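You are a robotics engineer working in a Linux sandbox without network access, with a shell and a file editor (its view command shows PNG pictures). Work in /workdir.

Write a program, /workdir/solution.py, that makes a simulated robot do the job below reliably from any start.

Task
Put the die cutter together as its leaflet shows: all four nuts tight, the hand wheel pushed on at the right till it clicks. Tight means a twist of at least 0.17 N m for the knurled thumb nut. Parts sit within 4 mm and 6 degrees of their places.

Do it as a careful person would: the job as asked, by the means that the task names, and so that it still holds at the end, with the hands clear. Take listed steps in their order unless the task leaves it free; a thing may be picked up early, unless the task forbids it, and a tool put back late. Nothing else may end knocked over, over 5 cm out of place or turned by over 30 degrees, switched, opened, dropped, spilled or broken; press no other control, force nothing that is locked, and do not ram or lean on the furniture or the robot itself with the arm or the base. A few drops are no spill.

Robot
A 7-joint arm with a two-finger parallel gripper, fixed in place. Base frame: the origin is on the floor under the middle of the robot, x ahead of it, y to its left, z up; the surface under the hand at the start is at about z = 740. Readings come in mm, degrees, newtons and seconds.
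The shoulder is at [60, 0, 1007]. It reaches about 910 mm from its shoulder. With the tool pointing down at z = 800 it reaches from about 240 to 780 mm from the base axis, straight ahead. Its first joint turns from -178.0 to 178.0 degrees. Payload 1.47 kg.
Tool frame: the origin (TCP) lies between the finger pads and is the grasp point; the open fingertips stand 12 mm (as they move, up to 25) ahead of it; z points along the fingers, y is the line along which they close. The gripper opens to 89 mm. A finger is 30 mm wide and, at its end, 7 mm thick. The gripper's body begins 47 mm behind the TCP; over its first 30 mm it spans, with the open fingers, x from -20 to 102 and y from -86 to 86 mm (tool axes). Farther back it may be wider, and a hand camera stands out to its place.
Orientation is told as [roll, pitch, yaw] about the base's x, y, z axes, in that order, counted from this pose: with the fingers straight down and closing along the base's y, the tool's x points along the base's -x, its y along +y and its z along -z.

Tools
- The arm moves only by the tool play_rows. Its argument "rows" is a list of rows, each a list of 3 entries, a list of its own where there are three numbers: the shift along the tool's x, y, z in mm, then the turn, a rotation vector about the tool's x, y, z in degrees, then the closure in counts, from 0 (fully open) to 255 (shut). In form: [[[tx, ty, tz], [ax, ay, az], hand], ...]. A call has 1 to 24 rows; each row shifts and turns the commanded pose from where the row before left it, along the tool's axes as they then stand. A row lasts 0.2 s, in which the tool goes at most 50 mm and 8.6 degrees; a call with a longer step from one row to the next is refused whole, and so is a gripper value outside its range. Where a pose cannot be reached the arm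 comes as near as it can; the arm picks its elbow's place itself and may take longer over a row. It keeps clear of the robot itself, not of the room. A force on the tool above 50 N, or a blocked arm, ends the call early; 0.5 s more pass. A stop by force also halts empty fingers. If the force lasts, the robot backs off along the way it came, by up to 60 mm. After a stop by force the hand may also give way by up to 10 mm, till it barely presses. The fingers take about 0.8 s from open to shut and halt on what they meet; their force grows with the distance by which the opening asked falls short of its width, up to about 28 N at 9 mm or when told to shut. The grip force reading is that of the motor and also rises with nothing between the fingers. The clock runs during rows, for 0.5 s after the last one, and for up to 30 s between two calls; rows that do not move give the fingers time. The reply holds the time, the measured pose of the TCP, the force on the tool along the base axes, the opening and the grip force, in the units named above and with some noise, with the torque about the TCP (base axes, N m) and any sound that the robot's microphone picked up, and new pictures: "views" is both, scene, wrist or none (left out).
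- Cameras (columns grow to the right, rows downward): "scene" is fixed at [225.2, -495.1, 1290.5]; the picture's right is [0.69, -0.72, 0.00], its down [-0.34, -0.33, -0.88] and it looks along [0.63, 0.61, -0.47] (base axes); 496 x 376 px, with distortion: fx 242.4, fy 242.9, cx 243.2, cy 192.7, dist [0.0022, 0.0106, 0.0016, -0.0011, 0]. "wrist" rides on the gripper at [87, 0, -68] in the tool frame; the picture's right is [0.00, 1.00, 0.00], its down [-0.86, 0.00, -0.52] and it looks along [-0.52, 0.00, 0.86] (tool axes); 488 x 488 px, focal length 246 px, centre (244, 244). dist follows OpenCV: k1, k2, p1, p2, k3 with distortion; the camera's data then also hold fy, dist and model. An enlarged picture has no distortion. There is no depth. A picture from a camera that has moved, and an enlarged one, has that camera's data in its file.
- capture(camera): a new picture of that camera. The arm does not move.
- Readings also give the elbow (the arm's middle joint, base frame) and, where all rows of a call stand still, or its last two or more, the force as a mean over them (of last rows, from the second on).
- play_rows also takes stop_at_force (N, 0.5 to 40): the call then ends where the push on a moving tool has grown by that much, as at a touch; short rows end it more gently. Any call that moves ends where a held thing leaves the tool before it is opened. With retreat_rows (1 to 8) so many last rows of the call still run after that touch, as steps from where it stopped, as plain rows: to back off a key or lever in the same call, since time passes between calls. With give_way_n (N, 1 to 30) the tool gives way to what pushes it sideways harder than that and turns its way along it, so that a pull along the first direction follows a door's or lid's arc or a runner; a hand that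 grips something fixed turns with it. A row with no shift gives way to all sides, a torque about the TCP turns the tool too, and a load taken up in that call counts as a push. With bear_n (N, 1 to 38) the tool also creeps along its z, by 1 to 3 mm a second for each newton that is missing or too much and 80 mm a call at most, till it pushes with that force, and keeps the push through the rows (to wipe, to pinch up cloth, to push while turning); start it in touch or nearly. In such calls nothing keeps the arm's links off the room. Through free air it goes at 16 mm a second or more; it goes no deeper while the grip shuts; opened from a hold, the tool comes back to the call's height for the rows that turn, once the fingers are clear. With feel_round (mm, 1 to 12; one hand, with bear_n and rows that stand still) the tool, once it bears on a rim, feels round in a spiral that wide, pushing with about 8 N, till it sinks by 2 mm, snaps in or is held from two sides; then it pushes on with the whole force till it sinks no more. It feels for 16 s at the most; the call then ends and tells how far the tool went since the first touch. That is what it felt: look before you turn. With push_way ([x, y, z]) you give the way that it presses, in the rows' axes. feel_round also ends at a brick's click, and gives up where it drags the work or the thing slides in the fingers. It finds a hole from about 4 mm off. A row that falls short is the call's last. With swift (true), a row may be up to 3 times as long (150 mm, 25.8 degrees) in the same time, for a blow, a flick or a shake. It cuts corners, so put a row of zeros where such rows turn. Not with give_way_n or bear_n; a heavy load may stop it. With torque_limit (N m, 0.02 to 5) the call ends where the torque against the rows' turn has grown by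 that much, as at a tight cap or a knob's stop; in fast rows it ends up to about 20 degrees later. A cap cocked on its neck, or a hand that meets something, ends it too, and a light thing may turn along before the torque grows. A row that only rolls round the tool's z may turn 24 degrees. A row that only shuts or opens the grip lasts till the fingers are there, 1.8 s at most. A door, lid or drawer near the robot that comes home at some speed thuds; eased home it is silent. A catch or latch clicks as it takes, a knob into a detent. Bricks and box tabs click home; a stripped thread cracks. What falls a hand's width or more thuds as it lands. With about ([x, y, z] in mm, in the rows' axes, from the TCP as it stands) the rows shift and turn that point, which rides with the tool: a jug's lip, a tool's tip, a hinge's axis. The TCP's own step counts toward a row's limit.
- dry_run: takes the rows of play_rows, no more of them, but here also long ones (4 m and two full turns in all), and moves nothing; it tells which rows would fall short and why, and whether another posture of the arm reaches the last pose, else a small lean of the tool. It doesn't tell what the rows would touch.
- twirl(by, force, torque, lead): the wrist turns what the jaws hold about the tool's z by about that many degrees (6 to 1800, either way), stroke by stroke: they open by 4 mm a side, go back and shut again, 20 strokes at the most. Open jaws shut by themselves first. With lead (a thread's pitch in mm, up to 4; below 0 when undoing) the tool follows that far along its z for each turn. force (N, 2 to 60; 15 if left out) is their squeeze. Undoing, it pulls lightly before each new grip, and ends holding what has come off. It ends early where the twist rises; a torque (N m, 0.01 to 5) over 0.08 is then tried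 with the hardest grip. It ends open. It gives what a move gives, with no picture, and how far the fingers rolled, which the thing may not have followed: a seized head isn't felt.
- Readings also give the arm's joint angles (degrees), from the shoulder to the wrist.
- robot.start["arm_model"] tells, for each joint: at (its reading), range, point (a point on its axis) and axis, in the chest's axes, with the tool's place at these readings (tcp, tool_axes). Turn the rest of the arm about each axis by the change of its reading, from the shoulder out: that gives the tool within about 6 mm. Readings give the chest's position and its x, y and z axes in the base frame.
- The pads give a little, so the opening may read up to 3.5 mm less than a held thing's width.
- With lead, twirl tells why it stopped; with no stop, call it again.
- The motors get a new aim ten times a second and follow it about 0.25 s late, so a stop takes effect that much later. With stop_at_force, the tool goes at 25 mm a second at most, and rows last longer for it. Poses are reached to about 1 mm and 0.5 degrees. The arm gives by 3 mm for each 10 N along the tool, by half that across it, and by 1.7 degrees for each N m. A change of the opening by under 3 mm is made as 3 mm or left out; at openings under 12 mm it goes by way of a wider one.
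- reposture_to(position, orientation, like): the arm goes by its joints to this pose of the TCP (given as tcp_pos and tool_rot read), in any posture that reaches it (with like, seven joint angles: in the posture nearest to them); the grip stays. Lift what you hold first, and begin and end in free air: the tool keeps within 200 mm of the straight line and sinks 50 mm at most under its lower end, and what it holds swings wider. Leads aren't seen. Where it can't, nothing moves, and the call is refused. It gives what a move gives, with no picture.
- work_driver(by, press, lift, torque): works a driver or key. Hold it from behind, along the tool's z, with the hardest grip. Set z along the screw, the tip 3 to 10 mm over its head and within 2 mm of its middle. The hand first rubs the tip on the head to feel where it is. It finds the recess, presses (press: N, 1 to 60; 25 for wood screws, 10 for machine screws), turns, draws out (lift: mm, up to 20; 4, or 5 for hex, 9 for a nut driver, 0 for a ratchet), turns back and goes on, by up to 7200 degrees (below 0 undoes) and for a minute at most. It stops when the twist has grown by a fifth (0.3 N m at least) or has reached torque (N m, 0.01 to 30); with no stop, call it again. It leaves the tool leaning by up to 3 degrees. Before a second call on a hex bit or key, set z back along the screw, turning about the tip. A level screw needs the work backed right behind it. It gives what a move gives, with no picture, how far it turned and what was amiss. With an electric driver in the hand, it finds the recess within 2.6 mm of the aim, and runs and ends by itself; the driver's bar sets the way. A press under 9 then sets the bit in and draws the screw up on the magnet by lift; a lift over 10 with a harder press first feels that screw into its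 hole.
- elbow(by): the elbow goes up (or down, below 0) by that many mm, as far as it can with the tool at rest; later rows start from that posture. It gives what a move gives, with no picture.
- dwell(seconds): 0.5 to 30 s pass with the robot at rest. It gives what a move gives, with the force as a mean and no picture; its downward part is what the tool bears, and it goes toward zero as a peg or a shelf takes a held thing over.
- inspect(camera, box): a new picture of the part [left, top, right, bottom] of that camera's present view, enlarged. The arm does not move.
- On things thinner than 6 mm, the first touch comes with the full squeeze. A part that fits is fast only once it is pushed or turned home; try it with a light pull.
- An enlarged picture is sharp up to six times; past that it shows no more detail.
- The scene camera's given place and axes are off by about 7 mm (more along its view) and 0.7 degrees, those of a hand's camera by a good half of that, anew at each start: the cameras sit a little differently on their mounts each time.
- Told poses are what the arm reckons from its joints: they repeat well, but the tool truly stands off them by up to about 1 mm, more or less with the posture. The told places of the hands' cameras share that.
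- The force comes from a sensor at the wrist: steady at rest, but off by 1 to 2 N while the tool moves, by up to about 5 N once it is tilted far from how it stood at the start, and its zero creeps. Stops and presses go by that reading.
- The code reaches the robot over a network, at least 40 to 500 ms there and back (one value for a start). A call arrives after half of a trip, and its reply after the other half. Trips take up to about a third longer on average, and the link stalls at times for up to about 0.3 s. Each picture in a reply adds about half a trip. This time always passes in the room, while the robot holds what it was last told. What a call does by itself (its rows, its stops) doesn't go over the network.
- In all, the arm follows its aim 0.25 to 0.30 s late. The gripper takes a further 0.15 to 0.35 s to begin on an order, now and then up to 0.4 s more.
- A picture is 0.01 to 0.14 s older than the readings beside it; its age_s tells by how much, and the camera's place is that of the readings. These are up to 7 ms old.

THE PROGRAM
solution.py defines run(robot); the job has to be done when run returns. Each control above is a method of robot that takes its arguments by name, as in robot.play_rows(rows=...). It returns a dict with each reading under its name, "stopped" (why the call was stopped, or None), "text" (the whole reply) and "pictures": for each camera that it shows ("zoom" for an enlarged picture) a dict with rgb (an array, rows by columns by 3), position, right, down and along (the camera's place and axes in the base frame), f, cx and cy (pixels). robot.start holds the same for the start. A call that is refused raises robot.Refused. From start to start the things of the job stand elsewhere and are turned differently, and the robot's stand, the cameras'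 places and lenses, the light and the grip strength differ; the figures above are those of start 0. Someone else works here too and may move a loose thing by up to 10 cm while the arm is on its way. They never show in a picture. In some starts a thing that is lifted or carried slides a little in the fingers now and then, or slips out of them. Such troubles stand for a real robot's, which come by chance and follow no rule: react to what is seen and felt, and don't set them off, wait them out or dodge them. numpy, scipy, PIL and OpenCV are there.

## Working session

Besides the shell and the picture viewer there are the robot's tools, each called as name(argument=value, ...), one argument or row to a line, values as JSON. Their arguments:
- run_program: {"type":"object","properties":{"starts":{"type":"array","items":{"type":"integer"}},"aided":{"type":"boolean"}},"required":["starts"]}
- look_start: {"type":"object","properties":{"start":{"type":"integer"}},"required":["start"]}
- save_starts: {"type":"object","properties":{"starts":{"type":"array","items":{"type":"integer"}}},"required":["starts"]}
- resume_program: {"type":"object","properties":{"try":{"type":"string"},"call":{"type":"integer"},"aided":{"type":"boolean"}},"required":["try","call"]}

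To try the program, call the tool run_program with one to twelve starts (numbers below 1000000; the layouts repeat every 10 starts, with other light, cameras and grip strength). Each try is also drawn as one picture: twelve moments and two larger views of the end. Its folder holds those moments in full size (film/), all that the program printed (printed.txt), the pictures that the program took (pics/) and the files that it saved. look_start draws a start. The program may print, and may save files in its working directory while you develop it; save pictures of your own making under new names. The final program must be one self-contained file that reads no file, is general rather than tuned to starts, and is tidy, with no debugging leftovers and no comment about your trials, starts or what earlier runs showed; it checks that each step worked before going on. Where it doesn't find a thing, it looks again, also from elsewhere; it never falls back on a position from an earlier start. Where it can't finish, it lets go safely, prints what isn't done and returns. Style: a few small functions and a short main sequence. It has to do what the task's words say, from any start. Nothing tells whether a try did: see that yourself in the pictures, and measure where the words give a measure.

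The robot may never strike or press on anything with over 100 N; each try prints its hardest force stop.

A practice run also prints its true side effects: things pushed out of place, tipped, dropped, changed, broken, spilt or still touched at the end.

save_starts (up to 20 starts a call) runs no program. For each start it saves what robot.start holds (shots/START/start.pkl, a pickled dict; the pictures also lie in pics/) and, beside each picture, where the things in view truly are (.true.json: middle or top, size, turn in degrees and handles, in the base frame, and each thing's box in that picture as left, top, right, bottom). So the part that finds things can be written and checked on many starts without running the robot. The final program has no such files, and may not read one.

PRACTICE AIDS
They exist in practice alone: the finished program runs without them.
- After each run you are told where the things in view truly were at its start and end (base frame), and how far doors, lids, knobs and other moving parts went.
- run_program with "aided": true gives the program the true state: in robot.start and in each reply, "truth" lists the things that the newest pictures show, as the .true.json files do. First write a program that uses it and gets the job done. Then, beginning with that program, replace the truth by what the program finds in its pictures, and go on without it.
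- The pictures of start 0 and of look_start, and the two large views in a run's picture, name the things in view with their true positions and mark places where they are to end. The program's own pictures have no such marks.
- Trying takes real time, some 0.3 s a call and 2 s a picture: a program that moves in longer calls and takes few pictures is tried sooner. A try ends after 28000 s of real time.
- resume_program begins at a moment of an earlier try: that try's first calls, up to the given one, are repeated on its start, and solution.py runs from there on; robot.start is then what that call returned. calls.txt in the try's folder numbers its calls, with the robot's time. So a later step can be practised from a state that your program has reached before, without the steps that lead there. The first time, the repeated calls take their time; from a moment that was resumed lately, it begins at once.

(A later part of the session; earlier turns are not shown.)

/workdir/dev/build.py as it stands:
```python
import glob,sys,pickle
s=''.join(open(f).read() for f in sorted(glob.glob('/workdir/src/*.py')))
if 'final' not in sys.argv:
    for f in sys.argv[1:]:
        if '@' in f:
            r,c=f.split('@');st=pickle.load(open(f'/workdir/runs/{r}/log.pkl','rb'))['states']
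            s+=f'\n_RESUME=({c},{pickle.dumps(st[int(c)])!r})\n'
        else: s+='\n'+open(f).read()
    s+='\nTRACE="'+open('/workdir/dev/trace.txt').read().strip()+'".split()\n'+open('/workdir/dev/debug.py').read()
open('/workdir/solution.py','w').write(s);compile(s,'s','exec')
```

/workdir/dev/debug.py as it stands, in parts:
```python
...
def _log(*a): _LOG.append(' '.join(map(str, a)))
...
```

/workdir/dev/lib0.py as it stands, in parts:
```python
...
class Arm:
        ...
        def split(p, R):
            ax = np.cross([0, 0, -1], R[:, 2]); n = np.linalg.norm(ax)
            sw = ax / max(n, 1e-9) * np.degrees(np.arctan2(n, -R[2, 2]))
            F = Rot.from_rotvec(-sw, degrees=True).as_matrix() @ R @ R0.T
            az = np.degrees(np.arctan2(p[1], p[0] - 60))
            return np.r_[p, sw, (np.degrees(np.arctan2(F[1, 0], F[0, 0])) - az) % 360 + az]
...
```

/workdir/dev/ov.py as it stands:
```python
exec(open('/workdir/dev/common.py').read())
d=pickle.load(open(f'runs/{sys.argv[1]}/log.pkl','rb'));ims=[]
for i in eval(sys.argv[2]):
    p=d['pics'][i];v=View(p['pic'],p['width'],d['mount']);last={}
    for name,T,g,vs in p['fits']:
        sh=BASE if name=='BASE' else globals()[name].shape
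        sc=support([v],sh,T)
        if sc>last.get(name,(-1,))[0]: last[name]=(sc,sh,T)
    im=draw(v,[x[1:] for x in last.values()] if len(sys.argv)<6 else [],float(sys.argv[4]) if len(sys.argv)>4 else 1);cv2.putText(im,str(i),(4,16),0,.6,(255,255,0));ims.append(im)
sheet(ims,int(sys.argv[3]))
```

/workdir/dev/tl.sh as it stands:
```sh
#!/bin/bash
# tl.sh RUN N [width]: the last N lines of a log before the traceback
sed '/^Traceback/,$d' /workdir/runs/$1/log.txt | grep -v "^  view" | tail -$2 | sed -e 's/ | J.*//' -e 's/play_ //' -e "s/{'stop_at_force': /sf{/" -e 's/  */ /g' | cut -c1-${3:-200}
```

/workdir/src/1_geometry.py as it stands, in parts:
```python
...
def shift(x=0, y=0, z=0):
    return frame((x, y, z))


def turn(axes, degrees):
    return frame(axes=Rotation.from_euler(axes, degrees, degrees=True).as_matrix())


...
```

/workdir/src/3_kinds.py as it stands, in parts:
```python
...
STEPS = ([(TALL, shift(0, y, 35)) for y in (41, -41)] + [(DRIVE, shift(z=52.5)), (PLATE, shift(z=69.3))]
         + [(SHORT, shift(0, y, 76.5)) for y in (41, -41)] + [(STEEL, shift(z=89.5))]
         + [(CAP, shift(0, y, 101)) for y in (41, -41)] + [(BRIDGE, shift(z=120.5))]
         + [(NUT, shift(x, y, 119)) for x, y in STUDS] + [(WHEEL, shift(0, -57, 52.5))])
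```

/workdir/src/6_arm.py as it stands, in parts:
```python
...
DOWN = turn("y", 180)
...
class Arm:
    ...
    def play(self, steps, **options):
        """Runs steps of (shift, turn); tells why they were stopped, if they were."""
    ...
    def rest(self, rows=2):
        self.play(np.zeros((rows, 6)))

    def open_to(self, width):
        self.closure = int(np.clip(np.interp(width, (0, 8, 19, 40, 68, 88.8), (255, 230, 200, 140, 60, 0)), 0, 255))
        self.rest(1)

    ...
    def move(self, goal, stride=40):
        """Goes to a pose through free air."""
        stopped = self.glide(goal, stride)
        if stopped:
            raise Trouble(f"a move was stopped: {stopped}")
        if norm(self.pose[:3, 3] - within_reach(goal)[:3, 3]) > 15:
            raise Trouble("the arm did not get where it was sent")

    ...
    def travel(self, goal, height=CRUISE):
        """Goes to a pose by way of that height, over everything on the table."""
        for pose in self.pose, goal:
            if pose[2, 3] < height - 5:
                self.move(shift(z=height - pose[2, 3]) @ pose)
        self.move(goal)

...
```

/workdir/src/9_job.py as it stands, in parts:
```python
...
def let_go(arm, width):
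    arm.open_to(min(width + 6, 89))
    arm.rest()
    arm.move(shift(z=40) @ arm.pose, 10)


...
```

resume_program(
  try="011_start4",
  call=509,
)

```text
start 4: the program ran to its end; ended at 1566 s after 162 calls; force stops 0; side effects: dc wheel is still touched; picture: runs/012_start4/film.png
truly, at the start (base frame, mm): tall bearing block middle [652.0, -148.0, 763.0], turned -64.0 degrees; tall bearing block middle [664.0, 236.0, 771.0], turned 43.0 degrees; short bearing block middle [517.0, 403.0, 758.0], turned 32.0 degrees; short bearing block middle [746.0, -101.0, 758.0], turned 9.0 degrees; bearing cap middle [674.0, 329.0, 754.0], turned 9.0 degrees; bearing cap middle [524.0, 182.0, 754.0], turned 33.0 degrees; cutting plate middle [701.0, 119.0, 759.0], turned -89.0 degrees; top bridge middle [769.0, 294.0, 761.0], turned 58.0 degrees; black drive roller middle [674.0, -295.0, 762.0], turned -2.0 degrees; steel top roller middle [739.0, -290.0, 762.0], turned -2.0 degrees; hand wheel middle [602.0, -295.0, 775.0], turned -74.0 degrees; knurled thumb nut middle [503.0, -178.0, 747.0], turned 148.0 degrees; knurled thumb nut middle [404.0, -227.0, 747.0], turned -25.0 degrees; knurled thumb nut middle [460.0, -257.0, 747.0], turned -146.0 degrees; knurled thumb nut middle [506.0, -327.0, 755.0], turned 59.0 degrees; wide parts board middle [640.0, 193.0, 748.0], turned -89.0 degrees
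truly, at the end (base frame, mm): tall bearing block middle [565.0, -29.0, 775.0], turned -90.0 degrees; tall bearing block middle [565.0, -111.0, 775.0], turned 90.0 degrees; short bearing block middle [565.0, -111.0, 816.0], turned -90.0 degrees; short bearing block middle [565.0, -30.0, 816.0], turned 90.0 degrees; bearing cap middle [565.0, -28.0, 841.0], turned -90.0 degrees; bearing cap middle [565.0, -111.0, 841.0], turned 90.0 degrees; cutting plate middle [565.0, -70.0, 809.0], turned -90.0 degrees; top bridge middle [565.0, -70.0, 860.0], turned -90.0 degrees; steel top roller middle [566.0, -70.0, 829.0], turned 180.0 degrees; hand wheel middle [565.0, -136.0, 792.0], turned 4.0 degrees; knurled thumb nut middle [538.0, -111.0, 859.0], turned -151.0 degrees; knurled thumb nut middle [592.0, -29.0, 859.0], turned -2.0 degrees; knurled thumb nut middle [538.0, -29.0, 859.0], turned -157.0 degrees; knurled thumb nut middle [592.0, -111.0, 859.0], turned -20.0 degrees; narrow parts board middle [639.0, -296.0, 745.0], turned -92.0 degrees; die cutter leaflet middle [893.0, -14.0, 873.0], turned -91.0 degrees
```

```bash
cd /workdir; grep -E "TQ|twirl|torque_limit|^entry" runs/012_start4/log.txt | sed -e 's/ | J.*//' -e "s/{'by.*1}//" -e 's/  */ /g' | cut -c1-170; echo; dev/tl.sh 012_start4 19 700 | sed -e 's/joint angles.*chest axes[^|]*//'
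```

```text
entry 11.199999999999989 tool [ 591. -110.5 880.6 -179.9 0. -0.2]
 #538 t952 twirl 0 [592.4, -111.0, 886.4] [0.4, -0.5, -17.2] F [0.4, -0.1, 0.2] w 34.9 
 #539 t1014 twirl 0 [591.7, -110.8, 883.8] [-0.1, -1.0, 2.2] F [0.8, -0.2, 0.2] w 34.0 
 #540 t1057 twirl 0 [591.9, -110.7, 883.3] [-0.2, 0.7, 159.1] F [0.0, 0.0, 0.3] w 33.2 STOP the twist at the wrist rose to the torque asked for
TQ [0.07, 0.0, 0.1]
 #544 t1068 play_ 24 {'torque_limit': 0.22} [591.3, -110.5, 882.0] [-0.3, 0.0, 159.0] F [0.2, 1.9, 0.3] w 21.9 STOP stopped in row 22: the torque grew by the amount asked
TQ [-0.11, 0.04, -0.01]
TQ [0.11, -0.1, 0.02]
entry 11.199999999999989 tool [ 536.4 -28.7 880.7 -179.9 -0.4 -0.2]
 #582 t1174 twirl 0 [538.0, -28.4, 885.1] [-0.5, -0.2, 19.9] F [0.3, -0.7, -0.1] w 34.0 
 #583 t1234 twirl 0 [537.7, -28.8, 882.0] [-0.7, 0.1, 19.1] F [0.3, -0.5, -0.3] w 34.0 
 #584 t1278 twirl 0 [537.7, -28.7, 880.8] [0.7, 0.3, -160.2] F [0.5, -0.5, 0.0] w 33.2 STOP the twist at the wrist rose to the torque asked for
TQ [-0.03, 0.06, -0.02]
 #588 t1287 play_ 24 {'torque_limit': 0.22} [536.8, -28.6, 881.9] [-0.3, 0.5, 164.8] F [0.5, 1.1, -0.6] w 21.9 STOP stopped in row 16: the torque grew by the amount asked
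TQ [0.04, 0.0, 0.0]
TQ [-0.03, 0.1, -0.06]
entry 11.199999999999989 tool [ 537.3 -109.9 881.3 180. -0.7 -0.2]
 #625 t1395 twirl 0 [537.5, -110.7, 884.9] [-0.9, -0.3, 9.3] F [0.3, -0.3, -0.5] w 34.0 
 #626 t1455 twirl 0 [537.7, -110.7, 882.5] [-0.3, 0.1, 9.1] F [0.1, 0.0, -0.2] w 34.0 
 #627 t1500 twirl 0 [537.7, -110.4, 881.8] [0.5, 0.1, 167.7] F [-0.1, -0.4, -0.5] w 33.2 STOP the twist at the wrist rose to the torque asked for
TQ [0.02, 0.08, -0.11]
 #631 t1506 play_ 24 {'torque_limit': 0.22} [537.7, -110.7, 882.7] [0.2, 0.5, 171.9] F [0.4, -0.2, -0.2] w 21.9 STOP stopped in row 9: the torque grew by the amount asked
TQ [-0.04, 0.08, 0.07]
TQ [0.1, 0.03, 0.15]

 #658 t1543 5 [601.5, -299.7, 842.3] [-0.1, -19.5, 89.3] F [0.6, 0.2, -0.8] w 53.6 
> take ( hand wheel[ 602. -285.2 775.2 0. 0. -0.2]s0.61 (v18 v19) grip(w54 b6.9 [ -0. -13.5 17.8 180. 20. -90. ]) [ 602. -285.2 775.2 0. 0. -0.2]) => [ -6.4 0.4 20.9 159.9 0.2 -90.1] cpu0
 #659 t1545 3 [601.2, -300.3, 960.2] [-0.3, -19.6, 89.3] F [0.1, 0.3, -0.1] w 53.6 
 #660 t1547 4 [566.6, -162.3, 959.2] [0.4, -20.1, 89.9] F [0.4, -0.5, -0.5] w 53.6 
 #661 t1549 4 [565.1, -162.6, 825.9] [0.3, -20.1, 89.9] F [0.4, -0.4, -0.2] w 53.6 
 #662 t1551 1 [565.0, -162.6, 825.8] [0.4, -20.1, 89.9] F [0.2, -0.5, -0.4] w 53.6 
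> see_hold ( hand wheel [ -6.4 0.4 20.9 159.9 0.2 -90.1]) => [ -5.9 0. 20.7 158.6 0.2 -90. ] cpu0
 #664 t1552 1 [565.0, -162.6, 825.8] [0.4, -20.1, 89.9] F [0.4, -0.6, -0.3] w 53.6 
> see_base ( hand wheel [ -5.9 0. 20.7 158.6 0.2 -90. ]) => [565.1 -68.6 740. 0. -0. 0. ] cpu0
tool [ 565.2 -138.7 809.7 179.8 21.4 -90. ]
 #666 t1553 2 [565.1, -161.0, 809.7] [0.0, -21.4, 90.1] F [0.3, -0.2, -0.2] w 53.6 
 #667 t1558 22 sf{5} [564.2, -141.0, 809.9] [0.1, -21.4, 90.3] F [-0.8, -2.9, -3.3] w 53.6 heard: snap
 #668 t1564 4 {'bear_n': 30, 'push_way': [-0.9310540171234716, -0.005637287532268222, 0.3648378245022374], 'feel_round': 3} [565.0, -139.9, 808.8] [0.4, -18.8, 90.3] F [0.8, -1.4, -1.6] w 53.6 STOP stopped in row 4: it sank and bears again, or is held from two sides; the commanded pose i
 TEXT t: 1564.2 | tcp_pos: [565.0, -139.9, 808.8] | tool_rot: [0.4, -18.8, 90.3] | wrist_force: [0.8, -1.4, -1.6] | mean force: [-1.35, -8.65, -2.1] | wrist_torque: [-0.08, 0.06, 0.07] | width: 53.6 | grasp_force: 28.1 | | stopped in row 4: it sank and bears again, or is held from two sides; the commanded pose is now the measured one
 #669 t1565 2 [564.8, -140.0, 808.8] [0.6, -19.2, 90.2] F [-0.1, -0.1, 0.2] w 53.6 
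 #670 t1566 1 [564.9, -140.0, 808.8] [0.6, -19.2, 90.2] F [0.1, -0.2, -0.2] w 53.6 
> see_hold ( hand wheel [ -5.9 0. 20.7 158.6 0.2 -90. ]) => [ -5.8 -0.1 20. 161.5 0.2 -90. ] cpu0
> push_on ( hand wheel grip(w54 b6.9 [ -0. -13.5 17.8 180. 20. -90. ]) [ -6.4 0.4 20.9 159.9 0.2 -90.1] [ 0. -57. 52.5 0. 0. 0. ]) => None cpu0
= state 671 14
```

```bash
cd /workdir && n=$(grep -c "^  view" runs/012_start4/log.txt); python dev/ov.py 012_start4 "[$n-6,$n-5,$n-4,$n-3,$n-2,$n-1]" 3 0.9
```

```text
(no output)
```

View /workdir/tmp/m.png

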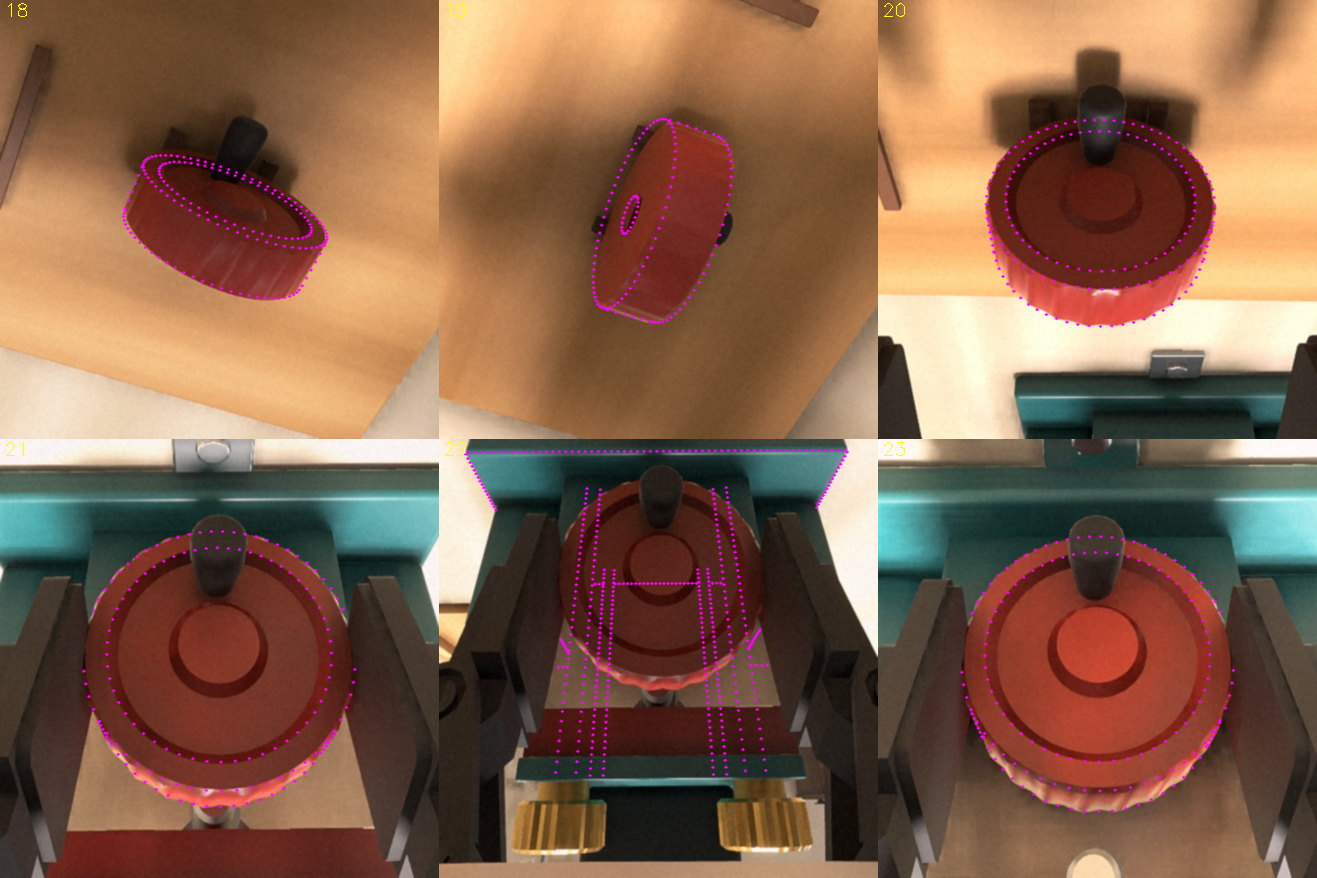

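```bash
cd /workdir && cat > tmp/x2.py <<'EOF'
def assemble(bench):
    arm = bench.arm
    seat = bench.base @ STEPS[10][1]
    tool = seat @ shift(z=23) @ turn('z', 90) @ DOWN @ turn('z', 180)
    def tr():
        r = arm.robot.capture(camera='scene')
        r2 = arm.robot.capture(camera='wrist')
        T = [t for x in (r, r2) for t in x.get('truth', []) if 'nut' in t['name'] and t['centre'][2] > 850]
        return T[-1] if T else None
    arm.open_to(36)
    arm.travel(shift(z=30) @ tool)
    _log('TRUE', tr())
    arm.move(tool, 5)
    arm.open_to(0); arm.rest(4)
    for i in range(14):
        arm.play([[0, 0, 0, 0, 0, 2], np.zeros(6), np.zeros(6)])
        q = arm.now['wrist_torque']; rot = arm.now['tool_rot']
        t = tr()
        _log('TQ', q, rot, t and {k: v for k, v in t.items() if 'turn' in k})
        if q[2] > 0.45: break
    let_go(arm, 26)
    _log('TRUE', tr())
EOF
python dev/build.py tmp/x2.py 011_start4@509
```

```text
(no output)
```

resume_program(
  try="011_start4",
  call=509,
  aided=true,
)

```text
start 4: the program ran to its end; ended at 892 s after 54 calls; force stops 0; side effects: none; picture: runs/013_start4/film.png
truly, at the start (base frame, mm): tall bearing block middle [652.0, -148.0, 763.0], turned -64.0 degrees; tall bearing block middle [664.0, 236.0, 771.0], turned 43.0 degrees; short bearing block middle [517.0, 403.0, 758.0], turned 32.0 degrees; short bearing block middle [746.0, -101.0, 758.0], turned 9.0 degrees; bearing cap middle [674.0, 329.0, 754.0], turned 9.0 degrees; bearing cap middle [524.0, 182.0, 754.0], turned 33.0 degrees; cutting plate middle [701.0, 119.0, 759.0], turned -89.0 degrees; top bridge middle [769.0, 294.0, 761.0], turned 58.0 degrees; black drive roller middle [674.0, -295.0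, 762.0], turned -2.0 degrees; steel top roller middle [739.0, -290.0, 762.0], turned -2.0 degrees; hand wheel middle [602.0, -295.0, 775.0], turned -74.0 degrees; knurled thumb nut middle [503.0, -178.0, 747.0], turned 148.0 degrees; knurled thumb nut middle [404.0, -227.0, 747.0], turned -25.0 degrees; knurled thumb nut middle [460.0, -257.0, 747.0], turned -146.0 degrees; knurled thumb nut middle [506.0, -327.0, 755.0], turned 59.0 degrees; wide parts board middle [640.0, 193.0, 748.0], turned -89.0 degrees
truly, at the end (base frame, mm): tall bearing block middle [565.0, -29.0, 775.0], turned -90.0 degrees; short bearing block middle [565.0, -30.0, 816.0], turned 90.0 degrees; bearing cap middle [565.0, -28.0, 841.0], turned -90.0 degrees; cutting plate middle [565.0, -70.0, 809.0], turned -90.0 degrees; top bridge middle [565.0, -70.0, 860.0], turned -90.0 degrees; black drive roller middle [565.0, -77.0, 792.0], turned 0.0 degrees; steel top roller middle [566.0, -70.0, 829.0], turned -180.0 degrees; hand wheel middle [601.0, -295.0, 775.0], turned -74.0 degrees; knurled thumb nut middle [503.0, -178.0, 747.0], turned 148.0 degrees; knurled thumb nut middle [592.0, -29.0, 859.0], turned -4.0 degrees; knurled thumb nut middle [460.0, -257.0, 747.0], turned -146.0 degrees; knurled thumb nut middle [505.0, -327.0, 755.0], turned 59.0 degrees; wide parts board middle [640.0, 193.0, 748.0], turned -89.0 degrees; die cutter leaflet middle [893.0, -14.0, 873.0], turned -91.0 degrees; narrow parts board middle [639.0, -296.0, 745.0], turned -92.0 degrees
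```

```bash
cd /workdir; grep -E "^TQ|^TRUE" runs/013_start4/log.txt | cut -c1-250
```

```text
TRUE {'name': 'knurled thumb nut', 'centre': [592.0, -29.0, 859.0], 'size': [23.0, 22.0, 14.0], 'yaw': -2.0, 'tilt': 0, 'foot_top_z': [852.0, 866.0]}
TQ [0.05, 0.12, 0.13] [0.0, 0.0, -91.8] {}
TQ [0.07, 0.14, 0.08] [-0.1, 0.0, -94.0] {}
TQ [0.04, -0.09, 0.07] [-0.1, 0.0, -96.0] {}
TQ [0.01, -0.05, 0.09] [-0.1, 0.0, -98.0] {}
TQ [0.07, 0.05, 0.07] [-0.1, 0.0, -100.1] {}
TQ [0.01, -0.1, 0.01] [-0.1, 0.0, -102.1] {}
TQ [0.04, -0.12, 0.0] [-0.1, 0.0, -104.2] {}
TQ [0.07, -0.03, -0.01] [-0.1, 0.0, -106.2] {}
TQ [0.02, 0.0, 0.04] [-0.1, 0.0, -107.9] {}
TQ [0.03, -0.15, 0.1] [-0.1, 0.0, -109.9] {}
TQ [0.04, 0.14, 0.15] [-0.1, 0.0, -111.8] {}
TQ [-0.07, 0.0, 0.2] [-0.1, 0.0, -113.7] {}
TQ [0.09, 0.11, 0.2] [-0.1, 0.0, -115.7] {}
TQ [-0.07, -0.03, 0.23] [-0.1, 0.0, -117.8] {}
TRUE {'name': 'knurled thumb nut', 'centre': [592.0, -29.0, 859.0], 'size': [23.0, 22.0, 14.0], 'yaw': -4.0, 'tilt': 0, 'foot_top_z': [852.0, 866.0]}
```

```bash
cd /workdir && cat > tmp/x2.py <<'EOF'
def assemble(bench):
    arm = bench.arm
    seat = bench.base @ STEPS[10][1]
    tool = seat @ shift(z=22) @ DOWN @ turn('z', 180)
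    def tr():
        r2 = arm.robot.capture(camera='wrist')
        T = [t for t in r2.get('truth', []) if 'nut' in t['name'] and t['centre'][2] > 850]
        return T and (T[-1]['yaw'], T[-1]['centre'][2])
    arm.open_to(32)
    arm.travel(shift(z=30) @ tool)
    _log('TRUE', tr())
    arm.move(tool, 5)
    def tw(**k):
        arm.now = arm.robot.twirl(**k)
        _log('TQ', k, tr(), arm.now['text'].split('fingers rolled')[-1].replace('\n', ' '), [l for l in arm.now['text'].split('\n') if 'heard' in l])
    tw(by=-90, force=60)
    for q in (0.03, 0.05, 0.08, 0.12, 0.17, 0.17, 0.2, 0.25, 0.25, 0.25, 0.3, 0.3, 0.35, 0.4, 0.5, 0.7):
        tw(by=180, force=15, torque=q)
    arm.closure = 150
    arm.move(shift(z=40) @ arm.pose)
EOF
python dev/build.py tmp/x2.py 011_start4@509
```

```text
(no output)
```

resume_program(
  try="011_start4",
  call=509,
  aided=true,
)

```text
start 4: the program ran to its end; ended at 1116 s after 39 calls; force stops 0; side effects: none; picture: runs/014_start4/film.png
truly, at the start (base frame, mm): tall bearing block middle [652.0, -148.0, 763.0], turned -64.0 degrees; tall bearing block middle [664.0, 236.0, 771.0], turned 43.0 degrees; short bearing block middle [517.0, 403.0, 758.0], turned 32.0 degrees; short bearing block middle [746.0, -101.0, 758.0], turned 9.0 degrees; bearing cap middle [674.0, 329.0, 754.0], turned 9.0 degrees; bearing cap middle [524.0, 182.0, 754.0], turned 33.0 degrees; cutting plate middle [701.0, 119.0, 759.0], turned -89.0 degrees; top bridge middle [769.0, 294.0, 761.0], turned 58.0 degrees; black drive roller middle [674.0, -295.0, 762.0], turned -2.0 degrees; steel top roller middle [739.0, -290.0, 762.0], turned -2.0 degrees; hand wheel middle [602.0, -295.0, 775.0], turned -74.0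 degrees; knurled thumb nut middle [503.0, -178.0, 747.0], turned 148.0 degrees; knurled thumb nut middle [404.0, -227.0, 747.0], turned -25.0 degrees; knurled thumb nut middle [460.0, -257.0, 747.0], turned -146.0 degrees; knurled thumb nut middle [506.0, -327.0, 755.0], turned 59.0 degrees; wide parts board middle [640.0, 193.0, 748.0], turned -89.0 degrees
truly, at the end (base frame, mm): tall bearing block middle [565.0, -29.0, 775.0], turned -90.0 degrees; tall bearing block middle [565.0, -111.0, 775.0], turned 90.0 degrees; short bearing block middle [565.0, -111.0, 816.0], turned -90.0 degrees; short bearing block middle [565.0, -30.0, 816.0], turned 90.0 degrees; bearing cap middle [565.0, -28.0, 841.0], turned -90.0 degrees; bearing cap middle [565.0, -111.0, 841.0], turned 90.0 degrees; cutting plate middle [565.0, -70.0, 809.0], turned -90.0 degrees; top bridge middle [565.0, -70.0, 860.0], turned -90.0 degrees; black drive roller middle [565.0, -77.0, 792.0], turned 0.0 degrees; hand wheel middle [601.0, -295.0, 775.0], turned -74.0 degrees; knurled thumb nut middle [503.0, -178.0, 747.0], turned 148.0 degrees; knurled thumb nut middle [592.0, -29.0, 859.0], turned -9.0 degrees; knurled thumb nut middle [460.0, -257.0, 747.0], turned -146.0 degrees; knurled thumb nut middle [505.0, -327.0, 755.0], turned 59.0 degrees; wide parts board middle [640.0, 193.0, 748.0], turned -89.0 degrees; die cutter leaflet middle [893.0, -14.0, 873.0], turned -91.0 degrees
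```

```bash
cd /workdir; grep -E "^TQ|^TRUE" runs/014_start4/log.txt | cut -c1-250
```

```text
TRUE (-2.0, 859.0)
TQ {'by': -90, 'force': 60} (7.0, 859.0) : -7.0 strokes: 2 stopped: it turns too hard, or the strokes slip, at about 0.34 N m []
TQ {'by': 180, 'force': 15, 'torque': 0.03} (6.0, 859.0) : 0.0 strokes: 2 stopped: the twist at the wrist rose to the torque asked for []
TQ {'by': 180, 'force': 15, 'torque': 0.05} (6.0, 859.0) : 0.0 strokes: 2 stopped: the twist at the wrist rose to the torque asked for []
TQ {'by': 180, 'force': 15, 'torque': 0.08} (6.0, 859.0) : 0.0 strokes: 2 stopped: the twist at the wrist rose to the torque asked for []
TQ {'by': 180, 'force': 15, 'torque': 0.12} (5.0, 859.0) : 1.0 strokes: 2 stopped: the twist at the wrist rose to the torque asked for []
TQ {'by': 180, 'force': 15, 'torque': 0.17} (2.0, 859.0) : 1.0 strokes: 2 stopped: the twist at the wrist rose to the torque asked for []
TQ {'by': 180, 'force': 15, 'torque': 0.17} (-1.0, 859.0) : 1.0 strokes: 2 stopped: the twist at the wrist rose to the torque asked for []
TQ {'by': 180, 'force': 15, 'torque': 0.2} (-1.0, 859.0) : 1.0 strokes: 2 stopped: the twist at the wrist rose to the torque asked for []
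TQ {'by': 180, 'force': 15, 'torque': 0.25} (-2.0, 859.0) : 1.0 strokes: 2 stopped: the twist at the wrist rose to the torque asked for []
TQ {'by': 180, 'force': 15, 'torque': 0.25} (-2.0, 859.0) : 1.0 strokes: 2 stopped: the twist at the wrist rose to the torque asked for []
TQ {'by': 180, 'force': 15, 'torque': 0.25} (-4.0, 859.0) : 180.0 strokes: 4 []
TQ {'by': 180, 'force': 15, 'torque': 0.3} (-5.0, 859.0) : 1.0 strokes: 2 stopped: the twist at the wrist rose to the torque asked for []
TQ {'by': 180, 'force': 15, 'torque': 0.3} (-5.0, 859.0) : 58.0 strokes: 2 stopped: the twist at the wrist rose to the torque asked for []
TQ {'by': 180, 'force': 15, 'torque': 0.35} (-7.0, 859.0) : 180.0 strokes: 3 []
TQ {'by': 180, 'force': 15, 'torque': 0.4} (-8.0, 859.0) : 180.0 strokes: 3 []
TQ {'by': 180, 'force': 15, 'torque': 0.5} (-8.0, 859.0) : 180.0 strokes: 3 []
TQ {'by': 180, 'force': 15, 'torque': 0.7} (-9.0, 859.0) : 180.0 strokes: 3 []
```

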